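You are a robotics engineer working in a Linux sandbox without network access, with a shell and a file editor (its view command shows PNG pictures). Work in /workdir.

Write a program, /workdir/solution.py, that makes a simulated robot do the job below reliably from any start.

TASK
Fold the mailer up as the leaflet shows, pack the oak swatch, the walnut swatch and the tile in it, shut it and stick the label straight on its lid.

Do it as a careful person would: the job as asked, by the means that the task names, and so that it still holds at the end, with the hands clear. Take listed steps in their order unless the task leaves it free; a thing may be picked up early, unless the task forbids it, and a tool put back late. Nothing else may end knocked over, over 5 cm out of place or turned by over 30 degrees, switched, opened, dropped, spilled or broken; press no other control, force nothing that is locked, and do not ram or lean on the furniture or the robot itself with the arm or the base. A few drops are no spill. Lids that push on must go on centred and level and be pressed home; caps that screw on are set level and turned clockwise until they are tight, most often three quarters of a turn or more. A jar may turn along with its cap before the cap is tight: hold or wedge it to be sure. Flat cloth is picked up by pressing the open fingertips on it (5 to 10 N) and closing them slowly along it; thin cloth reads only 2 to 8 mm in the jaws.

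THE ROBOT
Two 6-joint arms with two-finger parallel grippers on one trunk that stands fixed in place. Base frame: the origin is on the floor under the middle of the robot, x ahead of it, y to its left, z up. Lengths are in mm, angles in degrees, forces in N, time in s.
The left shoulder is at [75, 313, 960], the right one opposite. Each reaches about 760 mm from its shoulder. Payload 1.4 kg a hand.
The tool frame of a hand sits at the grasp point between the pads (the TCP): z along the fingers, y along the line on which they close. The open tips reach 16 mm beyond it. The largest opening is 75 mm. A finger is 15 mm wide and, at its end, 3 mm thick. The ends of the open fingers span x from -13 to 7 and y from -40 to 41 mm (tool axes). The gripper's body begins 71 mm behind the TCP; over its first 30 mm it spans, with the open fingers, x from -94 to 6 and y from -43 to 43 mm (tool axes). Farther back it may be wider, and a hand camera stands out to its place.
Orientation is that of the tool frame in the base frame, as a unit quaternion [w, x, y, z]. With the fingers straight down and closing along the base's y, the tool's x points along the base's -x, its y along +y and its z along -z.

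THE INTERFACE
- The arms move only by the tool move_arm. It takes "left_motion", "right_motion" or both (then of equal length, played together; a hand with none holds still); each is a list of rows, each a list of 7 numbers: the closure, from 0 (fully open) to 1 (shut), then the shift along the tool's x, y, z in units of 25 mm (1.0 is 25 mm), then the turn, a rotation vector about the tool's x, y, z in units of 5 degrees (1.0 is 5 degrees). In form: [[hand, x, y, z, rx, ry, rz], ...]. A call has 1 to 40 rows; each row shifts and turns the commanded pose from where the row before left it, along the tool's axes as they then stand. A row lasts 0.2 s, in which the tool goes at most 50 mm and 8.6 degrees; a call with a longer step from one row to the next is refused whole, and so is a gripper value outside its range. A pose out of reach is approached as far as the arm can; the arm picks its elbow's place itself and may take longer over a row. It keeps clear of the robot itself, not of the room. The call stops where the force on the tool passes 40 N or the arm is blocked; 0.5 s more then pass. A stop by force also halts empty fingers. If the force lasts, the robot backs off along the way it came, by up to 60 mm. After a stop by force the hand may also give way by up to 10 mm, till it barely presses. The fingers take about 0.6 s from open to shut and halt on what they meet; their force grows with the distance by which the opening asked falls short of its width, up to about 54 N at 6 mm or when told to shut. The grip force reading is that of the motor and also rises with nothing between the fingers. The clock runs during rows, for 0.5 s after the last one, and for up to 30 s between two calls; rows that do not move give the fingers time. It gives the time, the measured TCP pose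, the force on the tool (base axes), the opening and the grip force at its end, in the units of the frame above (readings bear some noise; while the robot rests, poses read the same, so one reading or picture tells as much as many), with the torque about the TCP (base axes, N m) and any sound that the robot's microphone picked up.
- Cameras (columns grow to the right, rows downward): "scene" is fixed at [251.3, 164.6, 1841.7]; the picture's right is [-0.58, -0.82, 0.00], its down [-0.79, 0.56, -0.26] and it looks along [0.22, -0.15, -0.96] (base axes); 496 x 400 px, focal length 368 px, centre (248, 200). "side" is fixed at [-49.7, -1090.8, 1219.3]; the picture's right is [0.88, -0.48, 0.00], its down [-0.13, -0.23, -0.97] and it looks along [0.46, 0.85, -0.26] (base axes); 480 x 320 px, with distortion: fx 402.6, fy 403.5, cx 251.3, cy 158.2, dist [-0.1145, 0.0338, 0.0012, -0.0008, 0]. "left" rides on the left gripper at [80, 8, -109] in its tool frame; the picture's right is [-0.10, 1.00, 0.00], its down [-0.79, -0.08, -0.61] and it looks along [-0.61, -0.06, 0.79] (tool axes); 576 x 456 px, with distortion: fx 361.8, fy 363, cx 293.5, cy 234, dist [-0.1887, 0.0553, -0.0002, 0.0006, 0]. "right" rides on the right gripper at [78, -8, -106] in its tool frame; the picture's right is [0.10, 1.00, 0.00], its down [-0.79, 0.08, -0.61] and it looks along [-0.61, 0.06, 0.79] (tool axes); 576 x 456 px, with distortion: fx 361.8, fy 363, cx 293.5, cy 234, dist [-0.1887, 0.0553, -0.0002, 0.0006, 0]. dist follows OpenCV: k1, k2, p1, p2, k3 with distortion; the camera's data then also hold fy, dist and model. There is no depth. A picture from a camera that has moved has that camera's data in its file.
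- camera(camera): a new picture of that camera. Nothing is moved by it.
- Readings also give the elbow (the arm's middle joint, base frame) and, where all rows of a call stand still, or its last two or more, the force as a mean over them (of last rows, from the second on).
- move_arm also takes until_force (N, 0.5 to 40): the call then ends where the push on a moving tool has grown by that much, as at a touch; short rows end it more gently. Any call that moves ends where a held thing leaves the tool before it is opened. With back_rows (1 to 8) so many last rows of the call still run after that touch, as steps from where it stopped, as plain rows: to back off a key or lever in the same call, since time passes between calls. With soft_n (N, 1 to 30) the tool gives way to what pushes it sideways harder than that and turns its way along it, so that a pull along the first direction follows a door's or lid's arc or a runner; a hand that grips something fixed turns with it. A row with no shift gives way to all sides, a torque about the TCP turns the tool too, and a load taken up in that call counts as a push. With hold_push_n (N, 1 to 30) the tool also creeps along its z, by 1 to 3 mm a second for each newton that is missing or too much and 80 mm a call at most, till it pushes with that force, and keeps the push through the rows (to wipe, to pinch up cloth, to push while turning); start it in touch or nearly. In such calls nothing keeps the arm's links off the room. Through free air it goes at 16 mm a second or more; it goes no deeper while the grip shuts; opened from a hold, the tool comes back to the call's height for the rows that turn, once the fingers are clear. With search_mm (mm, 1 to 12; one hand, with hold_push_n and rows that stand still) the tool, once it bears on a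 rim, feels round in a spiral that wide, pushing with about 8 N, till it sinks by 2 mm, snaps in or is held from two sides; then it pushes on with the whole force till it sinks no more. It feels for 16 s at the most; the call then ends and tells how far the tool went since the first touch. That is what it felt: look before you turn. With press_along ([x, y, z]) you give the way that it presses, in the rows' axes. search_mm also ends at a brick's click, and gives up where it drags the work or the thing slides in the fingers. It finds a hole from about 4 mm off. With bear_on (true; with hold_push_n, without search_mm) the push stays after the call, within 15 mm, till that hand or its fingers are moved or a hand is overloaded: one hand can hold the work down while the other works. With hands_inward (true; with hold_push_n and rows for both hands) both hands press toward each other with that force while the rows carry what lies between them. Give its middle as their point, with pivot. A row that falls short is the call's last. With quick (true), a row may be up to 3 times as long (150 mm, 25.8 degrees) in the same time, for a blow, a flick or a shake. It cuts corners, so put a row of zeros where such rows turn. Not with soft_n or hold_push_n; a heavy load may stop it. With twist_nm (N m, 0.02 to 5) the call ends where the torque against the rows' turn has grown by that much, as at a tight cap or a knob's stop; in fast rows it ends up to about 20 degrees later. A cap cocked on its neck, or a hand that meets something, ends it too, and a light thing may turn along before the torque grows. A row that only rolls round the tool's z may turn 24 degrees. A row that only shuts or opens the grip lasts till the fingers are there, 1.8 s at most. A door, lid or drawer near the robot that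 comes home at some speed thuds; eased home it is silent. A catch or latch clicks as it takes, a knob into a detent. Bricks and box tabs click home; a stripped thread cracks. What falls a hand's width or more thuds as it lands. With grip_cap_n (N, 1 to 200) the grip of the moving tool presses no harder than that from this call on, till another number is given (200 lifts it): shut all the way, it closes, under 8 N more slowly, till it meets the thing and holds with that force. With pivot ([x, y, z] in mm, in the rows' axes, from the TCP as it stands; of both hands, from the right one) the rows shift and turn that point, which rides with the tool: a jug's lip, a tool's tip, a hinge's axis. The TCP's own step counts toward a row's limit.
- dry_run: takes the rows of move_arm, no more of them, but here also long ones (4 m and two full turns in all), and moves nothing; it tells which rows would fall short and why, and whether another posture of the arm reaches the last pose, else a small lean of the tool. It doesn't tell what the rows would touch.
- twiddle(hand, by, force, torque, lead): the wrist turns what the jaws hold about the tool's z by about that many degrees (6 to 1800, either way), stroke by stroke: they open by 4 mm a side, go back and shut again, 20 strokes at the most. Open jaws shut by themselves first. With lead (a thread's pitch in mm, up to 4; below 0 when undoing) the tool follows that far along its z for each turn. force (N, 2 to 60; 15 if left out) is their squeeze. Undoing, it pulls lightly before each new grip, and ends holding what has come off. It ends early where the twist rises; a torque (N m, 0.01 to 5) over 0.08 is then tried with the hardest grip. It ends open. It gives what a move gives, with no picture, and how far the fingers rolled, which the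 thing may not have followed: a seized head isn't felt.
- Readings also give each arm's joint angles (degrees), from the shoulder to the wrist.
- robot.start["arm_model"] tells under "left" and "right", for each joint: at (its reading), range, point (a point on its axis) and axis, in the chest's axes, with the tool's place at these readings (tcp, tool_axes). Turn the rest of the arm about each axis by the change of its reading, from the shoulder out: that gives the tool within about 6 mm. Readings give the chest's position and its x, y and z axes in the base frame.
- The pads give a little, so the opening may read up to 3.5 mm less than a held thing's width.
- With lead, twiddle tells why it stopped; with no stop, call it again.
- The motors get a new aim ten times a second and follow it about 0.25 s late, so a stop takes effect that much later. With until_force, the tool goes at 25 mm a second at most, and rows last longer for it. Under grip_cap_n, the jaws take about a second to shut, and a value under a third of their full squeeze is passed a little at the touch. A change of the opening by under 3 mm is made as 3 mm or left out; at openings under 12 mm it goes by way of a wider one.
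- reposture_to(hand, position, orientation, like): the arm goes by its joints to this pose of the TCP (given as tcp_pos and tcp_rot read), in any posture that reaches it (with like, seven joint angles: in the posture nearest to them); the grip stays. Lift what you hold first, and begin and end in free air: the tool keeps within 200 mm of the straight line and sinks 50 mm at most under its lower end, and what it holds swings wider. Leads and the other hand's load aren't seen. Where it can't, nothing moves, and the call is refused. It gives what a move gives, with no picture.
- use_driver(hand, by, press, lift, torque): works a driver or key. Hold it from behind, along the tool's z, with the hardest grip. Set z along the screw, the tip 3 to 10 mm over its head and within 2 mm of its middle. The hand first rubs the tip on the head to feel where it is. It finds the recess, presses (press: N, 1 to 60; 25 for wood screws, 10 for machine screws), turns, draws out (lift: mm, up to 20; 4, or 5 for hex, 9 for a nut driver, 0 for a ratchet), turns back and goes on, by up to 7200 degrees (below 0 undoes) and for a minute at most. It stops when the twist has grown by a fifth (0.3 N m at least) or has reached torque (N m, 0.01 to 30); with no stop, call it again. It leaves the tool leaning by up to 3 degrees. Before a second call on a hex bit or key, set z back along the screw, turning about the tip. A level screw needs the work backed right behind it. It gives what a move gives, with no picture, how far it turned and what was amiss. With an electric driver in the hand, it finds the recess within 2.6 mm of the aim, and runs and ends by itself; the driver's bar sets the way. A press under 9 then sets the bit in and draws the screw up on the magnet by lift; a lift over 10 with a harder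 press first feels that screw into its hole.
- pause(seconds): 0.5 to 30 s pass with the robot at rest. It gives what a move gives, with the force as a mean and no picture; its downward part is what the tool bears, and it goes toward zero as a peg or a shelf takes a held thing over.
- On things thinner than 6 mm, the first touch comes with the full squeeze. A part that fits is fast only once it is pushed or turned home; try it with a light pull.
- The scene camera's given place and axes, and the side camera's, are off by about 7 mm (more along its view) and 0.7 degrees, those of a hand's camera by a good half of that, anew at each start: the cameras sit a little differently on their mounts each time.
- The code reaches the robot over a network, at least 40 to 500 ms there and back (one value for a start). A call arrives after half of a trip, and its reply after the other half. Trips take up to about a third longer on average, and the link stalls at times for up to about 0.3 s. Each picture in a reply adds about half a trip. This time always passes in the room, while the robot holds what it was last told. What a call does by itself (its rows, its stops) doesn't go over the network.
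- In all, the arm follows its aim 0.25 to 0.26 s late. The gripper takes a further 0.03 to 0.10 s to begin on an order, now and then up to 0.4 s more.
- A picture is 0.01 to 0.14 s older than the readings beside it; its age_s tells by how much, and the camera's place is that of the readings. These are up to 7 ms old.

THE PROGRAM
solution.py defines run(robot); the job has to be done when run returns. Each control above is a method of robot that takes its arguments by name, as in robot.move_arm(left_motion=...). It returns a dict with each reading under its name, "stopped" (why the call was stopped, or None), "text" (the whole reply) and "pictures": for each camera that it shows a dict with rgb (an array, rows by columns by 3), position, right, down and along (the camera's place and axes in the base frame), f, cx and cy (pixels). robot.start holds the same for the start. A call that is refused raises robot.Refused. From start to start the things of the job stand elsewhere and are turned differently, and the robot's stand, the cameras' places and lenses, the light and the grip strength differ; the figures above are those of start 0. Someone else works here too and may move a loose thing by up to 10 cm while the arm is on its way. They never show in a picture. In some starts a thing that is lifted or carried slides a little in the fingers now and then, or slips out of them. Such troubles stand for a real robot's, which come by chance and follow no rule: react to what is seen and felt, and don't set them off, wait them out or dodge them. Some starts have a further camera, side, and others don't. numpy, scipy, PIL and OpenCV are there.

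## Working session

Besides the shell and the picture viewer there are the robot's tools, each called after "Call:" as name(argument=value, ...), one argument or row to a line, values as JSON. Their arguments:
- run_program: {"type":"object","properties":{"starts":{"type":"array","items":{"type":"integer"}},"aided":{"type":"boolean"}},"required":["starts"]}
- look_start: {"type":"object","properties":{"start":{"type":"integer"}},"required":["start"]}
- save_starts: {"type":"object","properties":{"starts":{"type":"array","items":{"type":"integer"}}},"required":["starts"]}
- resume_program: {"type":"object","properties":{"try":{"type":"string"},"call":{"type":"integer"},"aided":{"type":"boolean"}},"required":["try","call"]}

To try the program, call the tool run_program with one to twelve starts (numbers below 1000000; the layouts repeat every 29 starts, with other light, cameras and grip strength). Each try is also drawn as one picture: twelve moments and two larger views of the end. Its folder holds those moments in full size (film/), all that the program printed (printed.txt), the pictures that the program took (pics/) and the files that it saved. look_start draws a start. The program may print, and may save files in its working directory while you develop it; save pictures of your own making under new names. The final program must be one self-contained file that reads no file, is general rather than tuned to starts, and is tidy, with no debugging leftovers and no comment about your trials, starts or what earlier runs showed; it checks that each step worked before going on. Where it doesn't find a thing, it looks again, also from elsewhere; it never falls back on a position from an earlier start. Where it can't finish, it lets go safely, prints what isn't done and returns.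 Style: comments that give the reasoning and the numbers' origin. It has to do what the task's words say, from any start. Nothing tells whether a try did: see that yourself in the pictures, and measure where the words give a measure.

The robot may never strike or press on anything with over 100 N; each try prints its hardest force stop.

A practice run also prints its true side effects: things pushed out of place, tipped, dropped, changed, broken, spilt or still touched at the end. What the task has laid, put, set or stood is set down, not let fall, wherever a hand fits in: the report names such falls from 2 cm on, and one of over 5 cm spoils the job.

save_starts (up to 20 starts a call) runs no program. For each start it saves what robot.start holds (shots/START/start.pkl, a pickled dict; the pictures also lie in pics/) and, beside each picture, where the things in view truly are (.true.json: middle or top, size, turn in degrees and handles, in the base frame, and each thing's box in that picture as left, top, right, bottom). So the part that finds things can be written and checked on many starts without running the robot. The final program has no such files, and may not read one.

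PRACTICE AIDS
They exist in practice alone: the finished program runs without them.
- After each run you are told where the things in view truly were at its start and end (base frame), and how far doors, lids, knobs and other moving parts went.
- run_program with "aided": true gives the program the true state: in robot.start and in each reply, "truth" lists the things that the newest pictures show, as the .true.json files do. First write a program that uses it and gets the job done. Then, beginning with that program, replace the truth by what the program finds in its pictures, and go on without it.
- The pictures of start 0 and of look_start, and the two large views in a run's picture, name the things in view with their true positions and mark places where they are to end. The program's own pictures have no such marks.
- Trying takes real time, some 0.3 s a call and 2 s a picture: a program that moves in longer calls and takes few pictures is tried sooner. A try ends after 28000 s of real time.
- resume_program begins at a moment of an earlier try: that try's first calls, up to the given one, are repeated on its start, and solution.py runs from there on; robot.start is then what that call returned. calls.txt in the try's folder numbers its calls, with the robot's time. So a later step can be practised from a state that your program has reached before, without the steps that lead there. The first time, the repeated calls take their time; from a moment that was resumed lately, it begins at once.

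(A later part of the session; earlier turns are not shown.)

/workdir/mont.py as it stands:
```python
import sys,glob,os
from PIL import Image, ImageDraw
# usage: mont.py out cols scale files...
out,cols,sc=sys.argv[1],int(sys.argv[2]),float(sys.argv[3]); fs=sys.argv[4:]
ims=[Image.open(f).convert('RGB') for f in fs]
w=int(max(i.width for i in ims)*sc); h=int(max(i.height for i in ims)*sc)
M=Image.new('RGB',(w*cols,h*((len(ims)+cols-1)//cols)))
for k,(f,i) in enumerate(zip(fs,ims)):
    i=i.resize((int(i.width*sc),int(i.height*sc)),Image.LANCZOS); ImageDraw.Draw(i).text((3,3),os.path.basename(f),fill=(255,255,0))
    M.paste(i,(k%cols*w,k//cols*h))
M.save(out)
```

Call:
run_program(
  starts=[2005,2006,2007,2008,2009,2010,2011,2012,2013,2014],
)

```text
start 2005: the program ran to its end; ended at 1835 s after 910 calls; force stops 4, the hardest at 40 N; side effects: none; picture: runs/099_start2005/film.png
truly, at the start (base frame, mm): mailer middle [488.0, -71.0, 741.0], turned 48.0 degrees; oak swatch middle [540.0, 180.0, 748.0], turned -146.0 degrees; mailer inside top [485.0, -68.0, 743.0], turned 48.0 degrees; walnut swatch middle [460.0, 264.0, 748.0], turned 175.0 degrees; tile middle [311.0, 367.0, 748.0], turned 3.0 degrees; label middle [301.0, -338.0, 815.0], turned -86.0 degrees; mailer left lid wing middle [288.0, -33.0, 741.0], turned to 0.0 degrees (shut 90.0, open 0.0); mailer left back ear middle [347.0, -99.0, 741.0], turned to 0.0 degrees (shut 90.0, open 0.0); mailer left wall top middle [382.0, -190.0, 741.0], turned to 0.0 degrees (shut 90.0, open 0.0); mailer left inner wall middle [359.0, -216.0, 741.0], turned to 0.0 degrees (shut 90.0, open 0.0); mailer left outer wall middle [405.0, -164.0, 741.0], turned to -0.0 degrees (shut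 90.0, open 0.0); mailer lid middle [358.0, 45.0, 741.0], turned to -0.0 degrees (shut 90.0, open 0.0); mailer back wall middle [422.0, -12.0, 741.0], turned to -0.0 degrees (shut 90.0, open 0.0); mailer tuck flap middle [296.0, 100.0, 741.0], turned to -0.0 degrees (shut 90.0, open 0.0); label feeder middle [349.0, -335.0, 777.0], turned -86.0 degrees; mailer left front ear middle [476.0, -215.0, 741.0], turned to -0.0 degrees (shut 90.0, open 0.0)
truly, at the end (base frame, mm): mailer middle [394.0, 23.0, 741.0], turned -88.0 degrees; oak swatch middle [393.0, 74.0, 751.0], turned -178.0 degrees; mailer inside top [398.0, 23.0, 743.0], turned -88.0 degrees; walnut swatch middle [393.0, -23.0, 751.0], turned -178.0 degrees; tile middle [394.0, 23.0, 751.0], turned 2.0 degrees; label middle [396.0, 4.0, 804.0], turned -89.0 degrees; label feeder middle [348.0, -335.0, 777.0], turned -86.0 degrees; mailer left wall top middle [391.0, 113.0, 804.0], turned to 91.6 degrees (shut 90.0, open 0.0); mailer left front ear middle [359.0, 112.0, 772.0], turned to 89.5 degrees (shut 90.0, open 0.0); mailer left outer wall middle [391.0, 117.0, 773.0], turned to 89.6 degrees (shut 90.0, open 0.0); mailer right wall top middle [397.0, -67.0, 805.0], turned to 89.1 degrees (shut 90.0, open 0.0); mailer left lid wing middle [392.0, 104.0, 779.0], turned to 93.4 degrees (shut 90.0, open 0.0); mailer left inner wall middle [391.0, 110.0, 773.0], turned to 87.8 degrees (shut 90.0, open 0.0); mailer left back ear middle [422.0, 114.0, 771.0], turned to 89.5 degrees (shut 90.0, open 0.0); mailer right front ear middle [365.0, -68.0, 772.0], turned to 89.5 degrees (shut 90.0, open 0.0); mailer right outer wall middle [397.0, -70.0, 773.0], turned to 89.6 degrees (shut 90.0, open 0.0)
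truly, parts that move: mailer left lid wing turns from 90 (shut) to 0 (open) degrees: 0 at the start, -1.7 to 157.7 on the way, 93.4 at the end; mailer left back ear turns from 90 (shut) to 0 (open) degrees: 0 at the start, -20.6 to 149 on the way, 89.5 at the end; mailer left wall top turns from 90 (shut) to 0 (open) degrees: 0 at the start, -0.5 to 99.1 on the way, 91.6 at the end; mailer left inner wall turns from 90 (shut) to 0 (open) degrees: 0 at the start, 0 to 105.9 on the way, 87.8 at the end; mailer left outer wall turns from 90 (shut) to 0 (open) degrees: -0 at the start, -7.5 to 90.4 on the way, 89.6 at the end; mailer lid turns from 90 (shut) to 0 (open) degrees: -0 at the start, -83.7 to 91.3 on the way, 91.2 at the end; mailer back wall turns from 90 (shut) to 0 (open) degrees: -0 at the start, -0.1 to 143.9 on the way, 91.2 at the end; mailer tuck flap turns from 90 (shut) to 0 (open) degrees: -0 at the start, -0 to 139.6 on the way, 88.4 at the end
The mailer is packed, shut and labelled.

start 2006: the program ran to its end; ended at 1654 s after 825 calls; force stops 1, the hardest at 40 N; side effects: none; picture: runs/099_start2006/film.png
truly, at the start (base frame, mm): mailer middle [451.0, 137.0, 741.0], turned -77.0 degrees; oak swatch middle [485.0, 422.0, 748.0], turned 10.0 degrees; mailer inside top [455.0, 138.0, 743.0], turned -77.0 degrees; walnut swatch middle [492.0, 577.0, 748.0], turned -60.0 degrees; tile middle [644.0, 392.0, 748.0], turned -66.0 degrees; label middle [578.0, -208.0, 815.0], turned -95.0 degrees; mailer left front ear middle [340.0, 229.0, 741.0], turned to -0.0 degrees (shut 90.0, open 0.0); mailer left inner wall middle [406.0, 326.0, 741.0], turned to 0.0 degrees (shut 90.0, open 0.0); mailer left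 wall top middle [414.0, 292.0, 741.0], turned to 0.0 degrees (shut 90.0, open 0.0); mailer left outer wall middle [422.0, 258.0, 741.0], turned to -0.0 degrees (shut 90.0, open 0.0); mailer right front ear middle [393.0, 5.0, 741.0], turned to -0.0 degrees (shut 90.0, open 0.0); mailer front wall middle [365.0, 117.0, 741.0], turned to -0.0 degrees (shut 90.0, open 0.0); mailer left back ear middle [509.0, 268.0, 741.0], turned to 0.0 degrees (shut 90.0, open 0.0); mailer right outer wall middle [479.0, 15.0, 741.0], turned to -0.0 degrees (shut 90.0, open 0.0); mailer right wall top middle [487.0, -19.0, 741.0], turned to 0.0 degrees (shut 90.0, open 0.0); mailer right inner wall middle [495.0, -52.0, 741.0], turned to 0.0 degrees (shut 90.0, open 0.0)
truly, at the end (base frame, mm): mailer middle [410.0, 16.0, 741.0], turned -89.0 degrees; oak swatch middle [413.0, 68.0, 751.0], turned 1.0 degrees; mailer inside top [414.0, 16.0, 743.0], turned -89.0 degrees; walnut swatch middle [412.0, -29.0, 751.0], turned 179.0 degrees; tile middle [415.0, 17.0, 751.0], turned 0.0 degrees; label middle [410.0, -5.0, 804.0], turned -89.0 degrees; mailer left wall top middle [409.0, 106.0, 805.0], turned to 89.7 degrees (shut 90.0, open 0.0); mailer right wall top middle [412.0, -75.0, 805.0], turned to 88.4 degrees (shut 90.0, open 0.0); mailer left front ear middle [377.0, 105.0, 772.0], turned to 89.5 degrees (shut 90.0, open 0.0); mailer left outer wall middle [409.0, 109.0, 773.0], turned to 89.6 degrees (shut 90.0, open 0.0); mailer left lid wing middle [410.0, 97.0, 779.0], turned to 92.5 degrees (shut 90.0, open 0.0); mailer left inner wall middle [409.0, 102.0, 774.0], turned to 89.6 degrees (shut 90.0, open 0.0); mailer right front ear middle [380.0, -75.0, 772.0], turned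 to 89.5 degrees (shut 90.0, open 0.0); mailer right outer wall middle [412.0, -78.0, 773.0], turned to 89.6 degrees (shut 90.0, open 0.0); mailer left back ear middle [440.0, 106.0, 771.0], turned to 89.5 degrees (shut 90.0, open 0.0); mailer right inner wall middle [412.0, -71.0, 774.0], turned to 91.0 degrees (shut 90.0, open 0.0)
truly, parts that move: mailer left front ear turns from 90 (shut) to 0 (open) degrees: -0 at the start, -23.9 to 149 on the way, 89.5 at the end; mailer left inner wall turns from 90 (shut) to 0 (open) degrees: 0 at the start, 0 to 108.5 on the way, 89.6 at the end; mailer left wall top turns from 90 (shut) to 0 (open) degrees: 0 at the start, -0.3 to 98.9 on the way, 89.7 at the end; mailer left outer wall turns from 90 (shut) to 0 (open) degrees: -0 at the start, -8.1 to 90.4 on the way, 89.6 at the end; mailer right front ear turns from 90 (shut) to 0 (open) degrees: -0 at the start, -23.9 to 148.8 on the way, 89.5 at the end; mailer front wall turns from 90 (shut) to 0 (open) degrees: -0 at the start, -0 to 145.1 on the way, 89.3 at the end; mailer left back ear turns from 90 (shut) to 0 (open) degrees: 0 at the start, -22.1 to 148.4 on the way, 89.5 at the end; mailer right outer wall turns from 90 (shut) to 0 (open) degrees: -0 at the start, -8.6 to 90.4 on the way, 89.6 at the end
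The mailer is packed, shut and labelled.

start 2007: the program ran to its end; ended at 1879 s after 845 calls; force stops 0; side effects: none; picture: runs/099_start2007/film.png
truly, at the start (base frame, mm): mailer middle [353.0, -87.0, 741.0], turned -90.0 degrees; oak swatch middle [472.0, 144.0, 748.0], turned 164.0 degrees; mailer inside top [357.0, -87.0, 743.0], turned -90.0 degrees; walnut swatch middle [390.0, 321.0, 748.0], turned 22.0 degrees; tile middle [452.0, 429.0, 748.0], turned 110.0 degrees; label middle [459.0, -435.0, 815.0], turned -99.0 degrees; mailer front wall middle [265.0, -87.0, 741.0], turned to 0.0 degrees (shut 90.0, open 0.0); mailer right front ear middle [267.0, -202.0, 741.0], turned to -0.0 degrees (shut 90.0, open 0.0); mailer back wall middle [441.0, -87.0, 741.0], turned to -0.0 degrees (shut 90.0, open 0.0); mailer right outer wall middle [353.0, -212.0, 741.0], turned to -0.0 degrees (shut 90.0, open 0.0); mailer left front ear middle [265.0, 27.0, 741.0], turned to -0.0 degrees (shut 90.0, open 0.0); mailer left outer wall middle [352.0, 38.0, 741.0], turned to -0.0 degrees (shut 90.0, open 0.0); mailer right wall top middle [353.0, -247.0, 741.0], turned to 0.0 degrees (shut 90.0, open 0.0); mailer right back ear middle [440.0, -202.0, 741.0], turned to 0.0 degrees (shut 90.0, open 0.0); mailer left inner wall middle [352.0, 107.0, 741.0], turned to 0.0 degrees (shut 90.0, open 0.0); mailer left wall top middle [352.0, 73.0, 741.0], turned to 0.0 degrees (shut 90.0, open 0.0)
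truly, at the end (base frame, mm): mailer middle [393.0, 11.0, 741.0], turned -91.0 degrees; oak swatch middle [393.0, 61.0, 751.0], turned 179.0 degrees; mailer inside top [397.0, 11.0, 743.0], turned -91.0 degrees; walnut swatch middle [395.0, -34.0, 751.0], turned 1.0 degrees; tile middle [397.0, 12.0, 751.0], turned -179.0 degrees; label middle [393.0, -8.0, 804.0], turned -91.0 degrees; mailer left wall top middle [394.0, 101.0, 805.0], turned to 89.8 degrees (shut 90.0, open 0.0); mailer left front ear middle [362.0, 102.0, 772.0], turned to 89.5 degrees (shut 90.0, open 0.0); mailer left outer wall middle [394.0, 105.0, 773.0], turned to 89.6 degrees (shut 90.0, open 0.0); mailer right wall top middle [391.0, -79.0, 805.0], turned to 84.6 degrees (shut 90.0, open 0.0); mailer left lid wing middle [395.0, 93.0, 779.0], turned to 91.1 degrees (shut 90.0, open 0.0); mailer left inner wall middle [394.0, 98.0, 774.0], turned to 89.6 degrees (shut 90.0, open 0.0); mailer left back ear middle [425.0, 101.0, 771.0], turned to 89.5 degrees (shut 90.0, open 0.0); mailer right front ear middle [360.0, -79.0, 772.0], turned to 89.5 degrees (shut 90.0, open 0.0); mailer right outer wall middle [391.0, -82.0, 773.0], turned to 89.6 degrees (shut 90.0, open 0.0); mailer right inner wall middle [391.0, -75.0, 774.0], turned to 94.7 degrees (shut 90.0, open 0.0)
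truly, parts that move: mailer front wall turns from 90 (shut) to 0 (open) degrees: 0 at the start, 0 to 145 on the way, 89.4 at the end; mailer right front ear turns from 90 (shut) to 0 (open) degrees: -0 at the start, -23.9 to 148.2 on the way, 89.5 at the end; mailer back wall turns from 90 (shut) to 0 (open) degrees: -0 at the start, -0.1 to 144.8 on the way, 91 at the end; mailer right outer wall turns from 90 (shut) to 0 (open) degrees: -0 at the start, -7 to 90.4 on the way, 89.6 at the end; mailer left front ear turns from 90 (shut) to 0 (open) degrees: -0 at the start, -23.9 to 148.5 on the way, 89.5 at the end; mailer left outer wall turns from 90 (shut) to 0 (open) degrees: -0 at the start, -6 to 90.4 on the way, 89.6 at the end; mailer right wall top turns from 90 (shut) to 0 (open) degrees: 0 at the start, -0.4 to 99.5 on the way, 84.6 at the end; mailer right back ear turns from 90 (shut) to 0 (open) degrees: 0 at the start, -13.3 to 148.1 on the way, 89.5 at the end
The mailer is packed, shut and labelled.

start 2008: the program ran to its end; ended at 1798 s after 926 calls; force stops 10, the hardest at 40 N; side effects: none; picture: runs/099_start2008/film.png
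truly, at the start (base frame, mm): mailer middle [376.0, -58.0, 741.0], turned -121.0 degrees; oak swatch middle [353.0, 210.0, 748.0], turned 81.0 degrees; mailer inside top [379.0, -60.0, 743.0], turned -121.0 degrees; walnut swatch middle [332.0, 355.0, 748.0], turned -31.0 degrees; tile middle [530.0, 293.0, 748.0], turned 12.0 degrees; label middle [475.0, -475.0, 815.0], turned -83.0 degrees; mailer left front ear middle [361.0, 85.0, 741.0], turned to -0.0 degrees (shut 90.0, open 0.0); mailer front wall middle [301.0, -13.0, 741.0], turned to 0.0 degrees (shut 90.0, open 0.0); mailer right inner wall middle [276.0, -224.0, 741.0], turned to 0.0 degrees (shut 90.0, open 0.0); mailer left outer wall middle [440.0, 49.0, 741.0], turned to -0.0 degrees (shut 90.0, open 0.0); mailer left wall top middle [458.0, 79.0, 741.0], turned to 0.0 degrees (shut 90.0, open 0.0); label feeder middle [523.0, -469.0, 777.0], turned -83.0 degrees; mailer left inner wall middle [476.0, 108.0, 741.0], turned to 0.0 degrees (shut 90.0, open 0.0); mailer right wall top middle [293.0, -195.0, 741.0], turned to 0.0 degrees (shut 90.0, open 0.0); mailer right back ear middle [391.0, -201.0, 741.0], turned to 0.0 degrees (shut 90.0, open 0.0); mailer right outer wall middle [311.0, -165.0, 741.0], turned to -0.0 degrees (shut 90.0, open 0.0)
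truly, at the end (base frame, mm): mailer middle [401.0, 28.0, 741.0], turned -87.0 degrees; oak swatch middle [398.0, 82.0, 751.0], turned -177.0 degrees; mailer inside top [405.0, 28.0, 743.0], turned -87.0 degrees; walnut swatch middle [397.0, -16.0, 751.0], turned 1.0 degrees; tile middle [405.0, 30.0, 751.0], turned 1.0 degrees; label middle [402.0, 6.0, 804.0], turned -87.0 degrees; mailer left wall top middle [396.0, 118.0, 805.0], turned to 81.8 degrees (shut 90.0, open 0.0); mailer left front ear middle [364.0, 116.0, 772.0], turned to 89.5 degrees (shut 90.0, open 0.0); mailer left outer wall middle [396.0, 121.0, 773.0], turned to 89.6 degrees (shut 90.0, open 0.0); mailer left lid wing middle [397.0, 109.0, 779.0], turned to 90.8 degrees (shut 90.0, open 0.0); mailer left inner wall middle [396.0, 114.0, 774.0], turned to 97.5 degrees (shut 90.0, open 0.0); mailer right wall top middle [407.0, -62.0, 805.0], turned to 85.9 degrees (shut 90.0, open 0.0); mailer left back ear middle [427.0, 119.0, 771.0], turned to 89.5 degrees (shut 90.0, open 0.0); mailer right front ear middle [375.0, -64.0, 772.0], turned to 89.5 degrees (shut 90.0, open 0.0); mailer right outer wall middle [407.0, -66.0, 773.0], turned to 89.6 degrees (shut 90.0, open 0.0); mailer right inner wall middle [406.0, -59.0, 774.0], turned to 93.4 degrees (shut 90.0, open 0.0)
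truly, parts that move: mailer left front ear turns from 90 (shut) to 0 (open) degrees: -0 at the start, -8.3 to 149.1 on the way, 89.5 at the end; mailer front wall turns from 90 (shut) to 0 (open) degrees: 0 at the start, 0 to 138.9 on the way, 89.2 at the end; mailer right inner wall turns from 90 (shut) to 0 (open) degrees: 0 at the start, 0 to 108.1 on the way, 93.4 at the end; mailer left outer wall turns from 90 (shut) to 0 (open) degrees: -0 at the start, -7.4 to 90.4 on the way, 89.6 at the end; mailer left wall top turns from 90 (shut) to 0 (open) degrees: 0 at the start, -0.4 to 93.9 on the way, 81.8 at the end; mailer left inner wall turns from 90 (shut) to 0 (open) degrees: 0 at the start, 0 to 110.7 on the way, 97.5 at the end; mailer right wall top turns from 90 (shut) to 0 (open) degrees: 0 at the start, -0.4 to 99.3 on the way, 85.9 at the end; mailer right back ear turns from 90 (shut) to 0 (open) degrees: 0 at the start, -11.9 to 149 on the way, 89.5 at the end
The mailer is packed, shut and labelled.

start 2009: the program ran to its end; ended at 1925 s after 857 calls; force stops 0; side effects: none; picture: runs/099_start2009/film.png
truly, at the start (base frame, mm): mailer middle [418.0, -44.0, 741.0], turned 106.0 degrees; oak swatch middle [356.0, 430.0, 748.0], turned 83.0 degrees; mailer inside top [414.0, -45.0, 743.0], turned 106.0 degrees; walnut swatch middle [443.0, 360.0, 748.0], turned -114.0 degrees; tile middle [631.0, 408.0, 748.0], turned 109.0 degrees; label middle [540.0, -312.0, 815.0], turned -86.0 degrees; mailer lid middle [250.0, -92.0, 741.0], turned to -0.0 degrees (shut 90.0, open 0.0); mailer right inner wall middle [364.0, 143.0, 741.0], turned to 0.0 degrees (shut 90.0, open 0.0); mailer back wall middle [333.0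, -68.0, 741.0], turned to -0.0 degrees (shut 90.0, open 0.0); mailer right lid wing middle [221.0, 9.0, 741.0], turned to 0.0 degrees (shut 90.0, open 0.0); mailer tuck flap middle [171.0, -115.0, 741.0], turned to -0.0 degrees (shut 90.0, open 0.0); mailer right back ear middle [303.0, 43.0, 741.0], turned to 0.0 degrees (shut 90.0, open 0.0); mailer right wall top middle [374.0, 110.0, 741.0], turned to 0.0 degrees (shut 90.0, open 0.0); mailer left lid wing middle [279.0, -193.0, 741.0], turned to 0.0 degrees (shut 90.0, open 0.0); mailer left back ear middle [366.0, -178.0, 741.0], turned to 0.0 degrees (shut 90.0, open 0.0); mailer right outer wall middle [383.0, 76.0, 741.0], turned to -0.0 degrees (shut 90.0, open 0.0)
truly, at the end (base frame, mm): mailer middle [387.0, 27.0, 741.0], turned -86.0 degrees; oak swatch middle [389.0, 78.0, 751.0], turned 2.0 degrees; mailer inside top [391.0, 27.0, 743.0], turned -86.0 degrees; walnut swatch middle [389.0, -16.0, 751.0], turned -178.0 degrees; tile middle [390.0, 30.0, 751.0], turned -178.0 degrees; label middle [386.0, 6.0, 804.0], turned -86.0 degrees; mailer left wall top middle [381.0, 117.0, 805.0], turned to 85.7 degrees (shut 90.0, open 0.0); mailer left front ear middle [349.0, 115.0, 772.0], turned to 89.5 degrees (shut 90.0, open 0.0); mailer left outer wall middle [380.0, 120.0, 773.0], turned to 89.6 degrees (shut 90.0, open 0.0); mailer left lid wing middle [382.0, 107.0, 779.0], turned to 94.1 degrees (shut 90.0, open 0.0); mailer left inner wall middle [381.0, 113.0, 774.0], turned to 93.6 degrees (shut 90.0, open 0.0); mailer left back ear middle [412.0, 119.0, 771.0], turned to 89.5 degrees (shut 90.0, open 0.0); mailer right wall top middle [393.0, -63.0, 805.0], turned to 86.8 degrees (shut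 90.0, open 0.0); mailer right front ear middle [361.0, -65.0, 772.0], turned to 89.5 degrees (shut 90.0, open 0.0); mailer right outer wall middle [393.0, -66.0, 773.0], turned to 89.6 degrees (shut 90.0, open 0.0); mailer lid middle [387.0, 27.0, 802.0], turned to 91.1 degrees (shut 90.0, open 0.0)
truly, parts that move: mailer lid turns from 90 (shut) to 0 (open) degrees: -0 at the start, -85.6 to 91.5 on the way, 91.1 at the end; mailer right inner wall turns from 90 (shut) to 0 (open) degrees: 0 at the start, 0 to 110.2 on the way, 92.5 at the end; mailer back wall turns from 90 (shut) to 0 (open) degrees: -0 at the start, -0.1 to 146.1 on the way, 91.1 at the end; mailer right lid wing turns from 90 (shut) to 0 (open) degrees: 0 at the start, -1.7 to 157 on the way, 90.6 at the end; mailer tuck flap turns from 90 (shut) to 0 (open) degrees: -0 at the start, -0 to 139.5 on the way, 88.5 at the end; mailer right back ear turns from 90 (shut) to 0 (open) degrees: 0 at the start, -13.6 to 147.6 on the way, 89.5 at the end; mailer right wall top turns from 90 (shut) to 0 (open) degrees: 0 at the start, -0.4 to 99.6 on the way, 86.8 at the end; mailer left lid wing turns from 90 (shut) to 0 (open) degrees: 0 at the start, -2 to 158.6 on the way, 94.1 at the end
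The mailer is packed, shut and labelled.

start 2010: the program ran to its end; ended at 804 s after 377 calls; force stops 2, the hardest at 40 N; side effects: none; picture: runs/099_start2010/film.png
truly, at the start (base frame, mm): mailer middle [488.0, -27.0, 741.0], turned -120.0 degrees; oak swatch middle [575.0, 254.0, 748.0], turned 124.0 degrees; mailer inside top [491.0, -29.0, 743.0], turned -120.0 degrees; walnut swatch middle [573.0, 358.0, 748.0], turned 172.0 degrees; tile middle [481.0, 295.0, 748.0], turned -107.0 degrees; label middle [529.0, -373.0, 815.0], turned -91.0 degrees; label feeder middle [577.0, -374.0, 777.0], turned -91.0 degrees; mailer right inner wall middle [390.0, -195.0, 741.0], turned to 0.0 degrees (shut 90.0, open 0.0); mailer right wall top middle [408.0, -165.0, 741.0], turned to 0.0 degrees (shut 90.0, open 0.0); mailer right back ear middle [505.0, -170.0, 741.0], turned to 0.0 degrees (shut 90.0, open 0.0); mailer right outer wall middle [425.0, -135.0, 741.0], turned to -0.0 degrees (shut 90.0, open 0.0); mailer right lid wing middle [586.0, -206.0, 741.0], turned to 0.0 degrees (shut 90.0, open 0.0)
truly, at the end (base frame, mm): mailer middle [444.0, 38.0, 742.0], turned -9.0 degrees; oak swatch middle [631.0, 435.0, 748.0], turned -166.0 degrees; mailer inside top [445.0, 42.0, 743.0], turned -9.0 degrees; walnut swatch middle [590.0, 515.0, 748.0], turned -157.0 degrees; tile middle [530.0, 443.0, 748.0], turned -162.0 degrees; label middle [529.0, -373.0, 815.0], turned -91.0 degrees; mailer tuck flap middle [475.0, 230.0, 878.0], turned to 9.0 degrees (shut 90.0, open 0.0); mailer left lid wing middle [361.0, 182.0, 829.0], turned to 0.3 degrees (shut 90.0, open 0.0); mailer lid middle [465.0, 165.0, 829.0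], turned to -32.5 degrees (shut 90.0, open 0.0); mailer left back ear middle [342.0, 124.0, 769.0], turned to 0.9 degrees (shut 90.0, open 0.0); mailer back wall middle [455.0, 107.0, 770.0], turned to 65.8 degrees (shut 90.0, open 0.0); mailer right lid wing middle [569.0, 148.0, 829.0], turned to 0.3 degrees (shut 90.0, open 0.0); mailer left outer wall middle [321.0, 58.0, 741.0], turned to -0.0 degrees (shut 90.0, open 0.0); mailer left wall top middle [286.0, 64.0, 741.0], turned to -0.1 degrees (shut 90.0, open 0.0); mailer left inner wall middle [253.0, 69.0, 741.0], turned to 0.2 degrees (shut 90.0, open 0.0); label feeder middle [577.0, -374.0, 777.0], turned -91.0 degrees
truly, parts that move: mailer right inner wall turns from 90 (shut) to 0 (open) degrees: 0 at the start, -0.1 to 0 on the way, -0.1 at the end; mailer right wall top turns from 90 (shut) to 0 (open) degrees: 0 at the start, 0 to 0.9 on the way, 0.1 at the end; mailer right back ear turns from 90 (shut) to 0 (open) degrees: 0 at the start, 0 to 0.4 on the way, 0.4 at the end; mailer right outer wall turns from 90 (shut) to 0 (open) degrees: -0 at the start, -0.2 to 0.2 on the way, 0.2 at the end; mailer right lid wing turns from 90 (shut) to 0 (open) degrees: 0 at the start, 0 to 0.4 on the way, 0.3 at the end; mailer left front ear turns from 90 (shut) to 0 (open) degrees: -0 at the start, -4.8 to 0.5 on the way, -1.2 at the end; mailer front wall turns from 90 (shut) to 0 (open) degrees: 0 at the start, 0 to 137.2 on the way, 81 at the end; mailer left wall top turns from 90 (shut) to 0 (open) degrees: 0 at the start, -0.3 to 0 on the way, -0.1 at the end
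Trying to set the oak swatch aside: the oak swatch has been moved.
Trying to set the oak swatch aside: the oak swatch has been moved.
Trying to fold up the front wall: no free way for the left hand.
Trying to fold up the front wall: no free way for the left hand.
Trying to fold up the front wall: no free way for the left hand.
Trying to fold up the front wall: no free way for the left hand.
Trying to fold up the front wall: no free way for the left hand.
Giving up: several tries to fold up the front wall came to nothing.
Not done: fold up the front wall; fold in the right ears; fold in the left ears; roll up the left side wall; roll up the right side wall; pack the oak swatch; pack the walnut swatch; pack the tile; push the samples together; raise the lid; fold in the left wing; fold in the right wing; fold in the tuck flap; shut the lid; lay the label on the lid; press the label on

start 2011: the program ran to its end; ended at 1979 s after 926 calls; force stops 0; side effects: none; picture: runs/099_start2011/film.png
truly, at the start (base frame, mm): mailer middle [475.0, -44.0, 741.0], turned -124.0 degrees; oak swatch middle [687.0, 201.0, 748.0], turned 2.0 degrees; mailer inside top [478.0, -47.0, 743.0], turned -124.0 degrees; walnut swatch middle [526.0, 241.0, 748.0], turned 177.0 degrees; tile middle [435.0, 189.0, 748.0], turned -83.0 degrees; label middle [541.0, -441.0, 815.0], turned -106.0 degrees; mailer right inner wall middle [367.0, -206.0, 741.0], turned to 0.0 degrees (shut 90.0, open 0.0); mailer right wall top middle [386.0, -177.0, 741.0], turned to 0.0 degrees (shut 90.0, open 0.0); mailer right outer wall middle [405.0, -148.0, 741.0], turned to -0.0 degrees (shut 90.0, open 0.0); mailer right front ear middle [339.0, -92.0, 741.0], turned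 to -0.0 degrees (shut 90.0, open 0.0); mailer left front ear middle [466.0, 99.0, 741.0], turned to -0.0 degrees (shut 90.0, open 0.0); mailer right back ear middle [483.0, -188.0, 741.0], turned to 0.0 degrees (shut 90.0, open 0.0); mailer front wall middle [402.0, 4.0, 741.0], turned to 0.0 degrees (shut 90.0, open 0.0); mailer left outer wall middle [544.0, 60.0, 741.0], turned to -0.0 degrees (shut 90.0, open 0.0); mailer left wall top middle [563.0, 89.0, 741.0], turned to 0.0 degrees (shut 90.0, open 0.0); mailer right lid wing middle [562.0, -229.0, 741.0], turned to 0.0 degrees (shut 90.0, open 0.0)
truly, at the end (base frame, mm): mailer middle [399.0, 8.0, 741.0], turned -92.0 degrees; oak swatch middle [399.0, 60.0, 751.0], turned -3.0 degrees; mailer inside top [403.0, 8.0, 743.0], turned -92.0 degrees; walnut swatch middle [403.0, -37.0, 751.0], turned 178.0 degrees; tile middle [405.0, 8.0, 751.0], turned -1.0 degrees; label middle [398.0, -11.0, 804.0], turned -92.0 degrees; mailer left wall top middle [403.0, 99.0, 805.0], turned to 89.0 degrees (shut 90.0, open 0.0); mailer left front ear middle [371.0, 100.0, 772.0], turned to 89.5 degrees (shut 90.0, open 0.0); mailer right wall top middle [395.0, -82.0, 804.0], turned to 90.9 degrees (shut 90.0, open 0.0); mailer left outer wall middle [403.0, 102.0, 773.0], turned to 89.6 degrees (shut 90.0, open 0.0); mailer left lid wing middle [403.0, 90.0, 780.0], turned to 91.8 degrees (shut 90.0, open 0.0); mailer left inner wall middle [403.0, 95.0, 774.0], turned to 90.4 degrees (shut 90.0, open 0.0); mailer left back ear middle [434.0, 97.0, 771.0], turned to 89.5 degrees (shut 90.0, open 0.0); mailer right front ear middle [364.0, -80.0, 772.0], turned to 89.5 degrees (shut 90.0, open 0.0); mailer right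 outer wall middle [395.0, -85.0, 773.0], turned to 89.6 degrees (shut 90.0, open 0.0); mailer right lid wing middle [397.0, -72.0, 780.0], turned to 93.7 degrees (shut 90.0, open 0.0)
truly, parts that move: mailer right inner wall turns from 90 (shut) to 0 (open) degrees: 0 at the start, 0 to 109.3 on the way, 88.5 at the end; mailer right wall top turns from 90 (shut) to 0 (open) degrees: 0 at the start, -0.4 to 99.3 on the way, 90.9 at the end; mailer right outer wall turns from 90 (shut) to 0 (open) degrees: -0 at the start, -9.5 to 90.4 on the way, 89.6 at the end; mailer right front ear turns from 90 (shut) to 0 (open) degrees: -0 at the start, -25.7 to 149 on the way, 89.5 at the end; mailer left front ear turns from 90 (shut) to 0 (open) degrees: -0 at the start, -25.7 to 149.4 on the way, 89.5 at the end; mailer right back ear turns from 90 (shut) to 0 (open) degrees: 0 at the start, -11.9 to 148 on the way, 89.5 at the end; mailer front wall turns from 90 (shut) to 0 (open) degrees: 0 at the start, 0 to 145.7 on the way, 89.4 at the end; mailer left outer wall turns from 90 (shut) to 0 (open) degrees: -0 at the start, -6.4 to 90.4 on the way, 89.6 at the end
Trying to set the oak swatch aside: the oak swatch has been moved.
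The mailer is packed, shut and labelled.

start 2012: the program ran to its end; ended at 2117 s after 987 calls; force stops 2, the hardest at 40 N; side effects: none; picture: runs/099_start2012/film.png
truly, at the start (base frame, mm): mailer middle [397.0, -58.0, 741.0], turned -65.0 degrees; oak swatch middle [281.0, 397.0, 748.0], turned 9.0 degrees; mailer inside top [401.0, -56.0, 743.0], turned -65.0 degrees; walnut swatch middle [418.0, 168.0, 748.0], turned 130.0 degrees; tile middle [325.0, 249.0, 748.0], turned 89.0 degrees; label middle [475.0, -320.0, 815.0], turned -110.0 degrees; mailer left inner wall middle [316.0, 119.0, 741.0], turned to 0.0 degrees (shut 90.0, open 0.0); mailer left wall top middle [330.0, 87.0, 741.0], turned to 0.0 degrees (shut 90.0, open 0.0); mailer left back ear middle [428.0, 83.0, 741.0], turned to 0.0 degrees (shut 90.0, open 0.0); mailer left outer wall middle [345.0, 56.0, 741.0], turned to -0.0 degrees (shut 90.0, open 0.0); mailer front wall middle [317.0, -94.0, 741.0], turned to 0.0 degrees (shut 90.0, open 0.0); mailer right front ear middle [366.0, -199.0, 741.0], turned to -0.0 degrees (shut 90.0, open 0.0); mailer left lid wing middle [512.0, 110.0, 741.0], turned to 0.0 degrees (shut 90.0, open 0.0); mailer left front ear middle [270.0, 11.0, 741.0], turned to -0.0 degrees (shut 90.0, open 0.0); mailer right outer wall middle [449.0, -172.0, 741.0], turned to -0.0 degrees (shut 90.0, open 0.0); mailer right wall top middle [463.0, -203.0, 741.0], turned to 0.0 degrees (shut 90.0, open 0.0)
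truly, at the end (base frame, mm): mailer middle [389.0, 13.0, 741.0], turned -90.0 degrees; oak swatch middle [390.0, 61.0, 751.0], turned -2.0 degrees; mailer inside top [393.0, 13.0, 743.0], turned -90.0 degrees; walnut swatch middle [391.0, -32.0, 751.0], turned 179.0 degrees; tile middle [389.0, 15.0, 751.0], turned 178.0 degrees; label middle [389.0, -8.0, 804.0], turned -90.0 degrees; mailer left wall top middle [390.0, 103.0, 805.0], turned to 86.5 degrees (shut 90.0, open 0.0); mailer right wall top middle [389.0, -77.0, 805.0], turned to 84.0 degrees (shut 90.0, open 0.0); mailer left front ear middle [358.0, 104.0, 772.0], turned to 89.5 degrees (shut 90.0, open 0.0); mailer left outer wall middle [390.0, 107.0, 773.0], turned to 89.6 degrees (shut 90.0, open 0.0); mailer left inner wall middle [390.0, 100.0, 774.0], turned to 92.9 degrees (shut 90.0, open 0.0); mailer left lid wing middle [391.0, 93.0, 779.0], turned to 94.7 degrees (shut 90.0, open 0.0); mailer left back ear middle [421.0, 103.0, 771.0], turned to 89.5 degrees (shut 90.0, open 0.0); mailer right front ear middle [357.0, -77.0, 772.0], turned to 89.5 degrees (shut 90.0, open 0.0); mailer right outer wall middle [389.0, -80.0, 773.0], turned to 89.6 degrees (shut 90.0, open 0.0); label feeder middle [520.0, -336.0, 777.0], turned -110.0 degrees
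truly, parts that move: mailer left inner wall turns from 90 (shut) to 0 (open) degrees: 0 at the start, 0 to 109.9 on the way, 92.9 at the end; mailer left wall top turns from 90 (shut) to 0 (open) degrees: 0 at the start, -0.4 to 98.9 on the way, 86.5 at the end; mailer left back ear turns from 90 (shut) to 0 (open) degrees: 0 at the start, -24.6 to 147.9 on the way, 89.5 at the end; mailer left outer wall turns from 90 (shut) to 0 (open) degrees: -0 at the start, -8.1 to 90.4 on the way, 89.6 at the end; mailer front wall turns from 90 (shut) to 0 (open) degrees: 0 at the start, 0 to 144.9 on the way, 89.3 at the end; mailer right front ear turns from 90 (shut) to 0 (open) degrees: -0 at the start, -23.4 to 148.1 on the way, 89.5 at the end; mailer left lid wing turns from 90 (shut) to 0 (open) degrees: 0 at the start, -1.8 to 159.7 on the way, 94.7 at the end; mailer left front ear turns from 90 (shut) to 0 (open) degrees: -0 at the start, -23.4 to 148.8 on the way, 89.5 at the end
The mailer is packed, shut and labelled.

start 2013: the program ran to its end; ended at 1987 s after 818 calls; force stops 1, the hardest at 40 N; side effects: none; picture: runs/099_start2013/film.png
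truly, at the start (base frame, mm): mailer middle [493.0, 40.0, 741.0], turned 1.0 degrees; oak swatch middle [464.0, 447.0, 748.0], turned -60.0 degrees; mailer inside top [493.0, 44.0, 743.0], turned 1.0 degrees; walnut swatch middle [648.0, 288.0, 748.0], turned 157.0 degrees; tile middle [624.0, 456.0, 748.0], turned -147.0 degrees; label middle [414.0, -345.0, 815.0], turned -112.0 degrees; label feeder middle [458.0, -363.0, 777.0], turned -112.0 degrees; mailer left lid wing middle [386.0, 213.0, 741.0], turned to 0.0 degrees (shut 90.0, open 0.0); mailer tuck flap middle [490.0, 297.0, 741.0], turned to -0.0 degrees (shut 90.0, open 0.0); mailer left front ear middle [380.0, -48.0, 741.0], turned to -0.0 degrees (shut 90.0, open 0.0)
truly, at the end (base frame, mm): mailer middle [383.0, 19.0, 741.0], turned -88.0 degrees; oak swatch middle [383.0, 68.0, 751.0], turned 1.0 degrees; mailer inside top [387.0, 19.0, 743.0], turned -88.0 degrees; walnut swatch middle [385.0, -27.0, 751.0], turned 178.0 degrees; tile middle [392.0, 19.0, 751.0], turned 178.0 degrees; label middle [382.0, -2.0, 804.0], turned -87.0 degrees; mailer left wall top middle [381.0, 109.0, 805.0], turned to 81.4 degrees (shut 90.0, open 0.0); label feeder middle [458.0, -363.0, 777.0], turned -111.0 degrees; mailer left front ear middle [349.0, 108.0, 772.0], turned to 89.5 degrees (shut 90.0, open 0.0); mailer left outer wall middle [381.0, 113.0, 773.0], turned to 89.6 degrees (shut 90.0, open 0.0); mailer right wall top middle [386.0, -71.0, 804.0], turned to 90.5 degrees (shut 90.0, open 0.0); mailer left inner wall middle [381.0, 105.0, 775.0], turned to 97.9 degrees (shut 90.0, open 0.0); mailer left lid wing middle [382.0, 100.0, 779.0], turned to 93.3 degrees (shut 90.0, open 0.0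); mailer left back ear middle [412.0, 110.0, 771.0], turned to 89.5 degrees (shut 90.0, open 0.0); mailer right front ear middle [354.0, -72.0, 772.0], turned to 89.5 degrees (shut 90.0, open 0.0); mailer right outer wall middle [386.0, -74.0, 773.0], turned to 89.6 degrees (shut 90.0, open 0.0)
truly, parts that move: mailer left lid wing turns from 90 (shut) to 0 (open) degrees: 0 at the start, -1.7 to 162.2 on the way, 93.3 at the end; mailer tuck flap turns from 90 (shut) to 0 (open) degrees: -0 at the start, -0 to 141.1 on the way, 88.3 at the end; mailer left front ear turns from 90 (shut) to 0 (open) degrees: -0 at the start, -26.1 to 148.6 on the way, 89.5 at the end; mailer left back ear turns from 90 (shut) to 0 (open) degrees: 0 at the start, -25.8 to 148.5 on the way, 89.5 at the end; mailer left inner wall turns from 90 (shut) to 0 (open) degrees: -0 at the start, -0 to 109.2 on the way, 97.9 at the end; mailer left wall top turns from 90 (shut) to 0 (open) degrees: -0 at the start, -0.4 to 98.8 on the way, 81.4 at the end; mailer left outer wall turns from 90 (shut) to 0 (open) degrees: -0 at the start, -6.5 to 90.4 on the way, 89.6 at the end; mailer lid turns from 90 (shut) to 0 (open) degrees: -0 at the start, -85.3 to 91.3 on the way, 91.3 at the end
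The mailer is packed, shut and labelled.

start 2014: the program ran to its end; ended at 1909 s after 909 calls; force stops 1, the hardest at 40 N; side effects: none; picture: runs/099_start2014/film.png
truly, at the start (base frame, mm): mailer middle [452.0, 55.0, 741.0], turned -94.0 degrees; oak swatch middle [575.0, 270.0, 748.0], turned 112.0 degrees; mailer inside top [456.0, 55.0, 743.0], turned -94.0 degrees; walnut swatch middle [538.0, 493.0, 748.0], turned -152.0 degrees; tile middle [711.0, 278.0, 748.0], turned -43.0 degrees; label middle [460.0, -346.0, 815.0], turned -114.0 degrees; mailer right front ear middle [356.0, -53.0, 741.0], turned to -0.0 degrees (shut 90.0, open 0.0); mailer left front ear middle [374.0, 177.0, 741.0], turned to -0.0 degrees (shut 90.0, open 0.0); mailer front wall middle [364.0, 62.0, 741.0], turned to -0.0 degrees (shut 90.0, open 0.0); mailer left inner wall middle [467.0, 249.0, 741.0], turned to 0.0 degrees (shut 90.0, open 0.0); mailer left wall top middle [464.0, 215.0, 741.0], turned to 0.0 degrees (shut 90.0, open 0.0); mailer left outer wall middle [461.0, 180.0, 741.0], turned to -0.0 degrees (shut 90.0, open 0.0); mailer right outer wall middle [442.0, -69.0, 741.0], turned to -0.0 degrees (shut 90.0, open 0.0); mailer right wall top middle [439.0, -104.0, 741.0], turned to 0.0 degrees (shut 90.0, open 0.0); mailer right inner wall middle [437.0, -138.0, 741.0], turned to 0.0 degrees (shut 90.0, open 0.0); mailer left back ear middle [547.0, 163.0, 741.0], turned to 0.0 degrees (shut 90.0, open 0.0)
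truly, at the end (base frame, mm): mailer middle [391.0, 18.0, 741.0], turned -89.0 degrees; oak swatch middle [395.0, 67.0, 751.0], turned 178.0 degrees; mailer inside top [395.0, 18.0, 743.0], turned -89.0 degrees; walnut swatch middle [389.0, -28.0, 751.0], turned -180.0 degrees; tile middle [390.0, 19.0, 751.0], turned 2.0 degrees; label middle [390.0, 3.0, 804.0], turned -90.0 degrees; mailer left wall top middle [389.0, 108.0, 805.0], turned to 85.9 degrees (shut 90.0, open 0.0); mailer left front ear middle [357.0, 107.0, 772.0], turned to 89.5 degrees (shut 90.0, open 0.0); mailer left outer wall middle [389.0, 111.0, 773.0], turned to 89.6 degrees (shut 90.0, open 0.0); mailer left lid wing middle [390.0, 99.0, 780.0], turned to 92.1 degrees (shut 90.0, open 0.0); mailer left inner wall middle [389.0, 104.0, 774.0], turned to 93.5 degrees (shut 90.0, open 0.0); mailer right wall top middle [393.0, -72.0, 805.0], turned to 89.1 degrees (shut 90.0, open 0.0); mailer left back ear middle [420.0, 109.0, 771.0], turned to 89.5 degrees (shut 90.0, open 0.0); label feeder middle [504.0, -366.0, 777.0], turned -114.0 degrees; mailer right front ear middle [361.0, -73.0, 772.0], turned to 89.5 degrees (shut 90.0, open 0.0); mailer right outer wall middle [393.0, -76.0, 773.0], turned to 89.6 degrees (shut 90.0, open 0.0)
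truly, parts that move: mailer right front ear turns from 90 (shut) to 0 (open) degrees: -0 at the start, -22.4 to 147.2 on the way, 89.5 at the end; mailer left front ear turns from 90 (shut) to 0 (open) degrees: -0 at the start, -22.4 to 149.9 on the way, 89.5 at the end; mailer front wall turns from 90 (shut) to 0 (open) degrees: -0 at the start, -0 to 144.5 on the way, 89.3 at the end; mailer left inner wall turns from 90 (shut) to 0 (open) degrees: 0 at the start, 0 to 111.1 on the way, 93.5 at the end; mailer left wall top turns from 90 (shut) to 0 (open) degrees: 0 at the start, -0.4 to 99 on the way, 85.9 at the end; mailer left outer wall turns from 90 (shut) to 0 (open) degrees: -0 at the start, -8.8 to 90.4 on the way, 89.6 at the end; mailer right outer wall turns from 90 (shut) to 0 (open) degrees: -0 at the start, -7.7 to 90.4 on the way, 89.6 at the end; mailer right wall top turns from 90 (shut) to 0 (open) degrees: 0 at the start, -0.5 to 99 on the way, 89.1 at the end
The mailer is packed, shut and labelled.
```

```bash
cd /workdir; md5sum solution.py; cp solution.py good_099.py; sed -n 1,118p src/i_fold.py
```

```text
c4e0b41401bb3ad449092c178df3fe54  solution.py

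# ---------------------------------------------------------------- folding


class Folder(Mover):
    """The leaflet's steps 2 to 5."""

    def fold_front(self, to=148):
        """With the blank sideways: the left hand holds the floor, and the right one pushes the wall over."""
        mailer, arm = self.mailer, self.right
        crease, R = Crease(mailer, "front"), tool(mailer.yaw, 8, 40)

        def finger(angle, effort=0.0, radius=46):
            return bearing_on(crease.polar(20, radius, angle, -CARD / 2), R, crease.radial(angle + 90), 0,
                              effort * crease_moment("front", angle) / radius)

        self.press({self.left: bearing_on(mailer.point(0, 28, CARD), tool(mailer.yaw, 20, -35), -Z)})
        before, under = (bearing_on(crease.flat(20, out, -CARD / 2), R, -Z) for out in (76, 52))
        self.approach(arm, before.but(Z), Z * 25, within=1.5)
        self.move(arm, under.but(Z), step=6, rest=1)
        # The soft arm lags by centimetres. Let it catch up in stages, or its fingertips slide down the wall.
        for first, last in ((20, 55), (65, 95), (105, 125), (133, to - 6)):
            self.move(arm, *[finger(angle, 1) for angle in np.linspace(first, last, 4)], step=8, rest=1)
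            self.body.settle(arm, within=4, rounds=2)
        self.move(arm, finger(to, 1), rest=1)
        self.body.settle(arm, only=[crease.radial(to + 90)], within=.8)
        self.dwell()
        arm.trim = np.zeros(6)
        self.move(arm, *[finger(angle) for angle in np.linspace(to - 10, 60, 6)], finger(60).but(Z * 55), step=12)
        self.lift_off(self.left)
        self.expect({"front": KEPT * to})

    def fold_back(self, to=148):
        """The left hand grips lid and tuck flap as one and drives the back wall over, the lid leaning back."""
        mailer, arm = self.mailer, self.left
        crease = Crease(mailer, "back")
        edge, grip = TUCK_EDGE - HALF_WIDTH, TUCK_HINGE - LID_HINGE - 14

        def lower_finger(point, slope, opening=70):
            return crease.pose(point, slope, 20, opening, -1)

        def holding(back, lid, opening=0.0, effort=1.0):
            """back is the wall's angle, lid the lid's over the table."""
            hinge = crease.polar(0, WALL, back)
            pose = crease.pose(hinge + grip * crease.radial(lid), lid, 20, opening)
            moment = effort * crease_moment("lid", lid - back)
            push = (effort * crease_moment("back", back) - moment) / WALL * crease.radial(back + 90)
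            return pose.but(push=push, moment=np.cross(hinge - pose.p, push) + moment * crease.axis)

        self.press({self.right: mailer.pose((0, -50, CARD + 2.4), -90, 20, 0, 44)})
        back, lid = mailer.angles["back"], mailer.angles["back"] + mailer.angles["lid"]
        if back < 15:
            # Along the table the fingertip passes clear under the tuck crease, in whose groove it would catch.
            # Card jams on a pad that is much steeper than 35 degrees.
            before, under = (lower_finger(crease.flat(0, out, 1), slope)
                             for out, slope in ((edge + 12, 42), (WALL + grip - 3, 33)))
            clear = self.feel_table(arm, before) + Z * 2.5
            self.move(arm, before.but(clear), rest=1)
            self.body.settle(arm, within=1, rounds=2)
            self.move(arm, under.but(clear), step=8, rest=1)
            self.body.settle(arm, within=2, rounds=2, only=(X, Y))
            spot = crease.polar(0, WALL, 18) + grip * crease.radial(32)
            self.move(arm, lower_finger(spot, 33), lower_finger(spot, 33, 0), step=8, rest=2)
        else:
            around = holding(back, lid, 60, 0)
            self.approach(arm, around, -around.R[:, 2] * 90, within=2)
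            self.move(arm, around.but(opening=0), rest=3)
        self.move(arm, *[holding(angle, min(angle + 10, 60)) for angle in np.linspace(max(back, 30), to, 13)],
                  step=10, rest=1)
        self.body.settle(arm, only=[crease.radial(to + 90)])
        self.dwell()
        arm.trim = np.zeros(6)
        self.move(arm, *[holding(back, 60 - (to - back) / 3, 0, (back - 90) / (to - 90))
                         for back in np.linspace(to - 5, 90, 6)], step=10, rest=1)
        free = arm.goal.but(opening=40)
        self.move(arm, free, free.back(90), step=20)
        self.lift_off(self.right, height=80)
        self.expect({"back": 83, "lid": -45, "tuck": 5})

    def wall_grip(self, arm, mailer, opening=0.0):
        """Jaws on the upright front wall, at the arm's own end of it and leaning away from the other end."""
        return mailer.pose((-50 * arm.side, -HALF_WIDTH, 40), -90 * arm.side, 33, 0, opening)

    def grip_wall(self, arm):
        pose = self.wall_grip(arm, self.mailer, 40)
        self.approach(arm, pose.but(self.mailer.axes @ (0, -6, 0)), Z * 45, within=2)
        self.move(arm, pose, pose.but(opening=0), rest=2, step=6)

    def let_go(self, arm, opening=30, way=Z * 50):
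        """Ease all push where the hand stands, open and withdraw."""
        here = Pose(arm.at().p, arm.goal.R, arm.goal.opening)
        arm.trim = np.zeros(6)
        self.move(arm, here, here.but(opening=opening), rest=1, step=8)
        self.move(arm, here.but(way, opening), step=15)

    def carry(self, goal):
        """The left hand takes the mailer by its front wall to the goal, a little above the table."""
        arm, start = self.left, self.mailer
        self.grip_wall(arm)
        way = [self.wall_grip(arm, start.toward(goal, t)).but(Z * 22) for t in np.linspace(0, 1, 8)]
        self.move(arm, *way, step=12)
        self.room.mailer = start.toward(goal, 1)
        self.set_down(self.wall_grip(arm, self.mailer), 0)
        self.let_go(arm)

    def shove(self, goal):
        """Where the lid's flaps hang over the front wall, each hand's open jaws push a front corner of the box."""
        start, skew, opening = self.mailer, 25, 50
        goal = Mailer(goal.origin + max(-start.own(goal.origin)[1], 0) * start.axes[:, 1], goal.yaw, start.angles)

        def at_corner(arm, mailer, clear=0.0):
            """One finger lies on the side wall and one on the front wall; their backs have too little friction."""
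            corner = vec(-HALF_LENGTH * arm.side, -HALF_WIDTH, 36)
            between = corner + opening / 2 * vec(sin(skew) * arm.side, cos(skew), 0)
            heading = -(90 - skew) * arm.side
            back = 7 * vec(-sin(heading), cos(heading), 0) + (CARD / 2 + clear) * vec(arm.side, 1, 0)
            return mailer.pose(between - back, heading, 58, 0, opening)
```

```bash
cd /workdir; P=runs/099_start2010/pics; ls $P/*.png | xargs -n1 basename | awk -F_ '$1>190' | sed 's/.png//; s/_scene/S/; s/_left/l/; s/_right/r/' | tr '\n' ' '; S=$(ls $P/*_scene.png | tail -16 | head -12); python3 mont.py /tmp/m.png 4 0.52 $S
```

```text
194S 195l 196r 198S 211S 212l 213r 215l 234S 235l 236r 238S 248S 249l 250r 252l 255r 259S 290S 291l 292r 294l 297r 300S 310S 311l 312r 314l 317r 321S 347S 348l 349r 351l 354r 359S 360l 361r 363l 366r 371S 372l 373r 375l 378r 383S 384l 385r 387l 390r 394S 395l 396r 398l 401r 405S 406l 407r 409l 412r 
```

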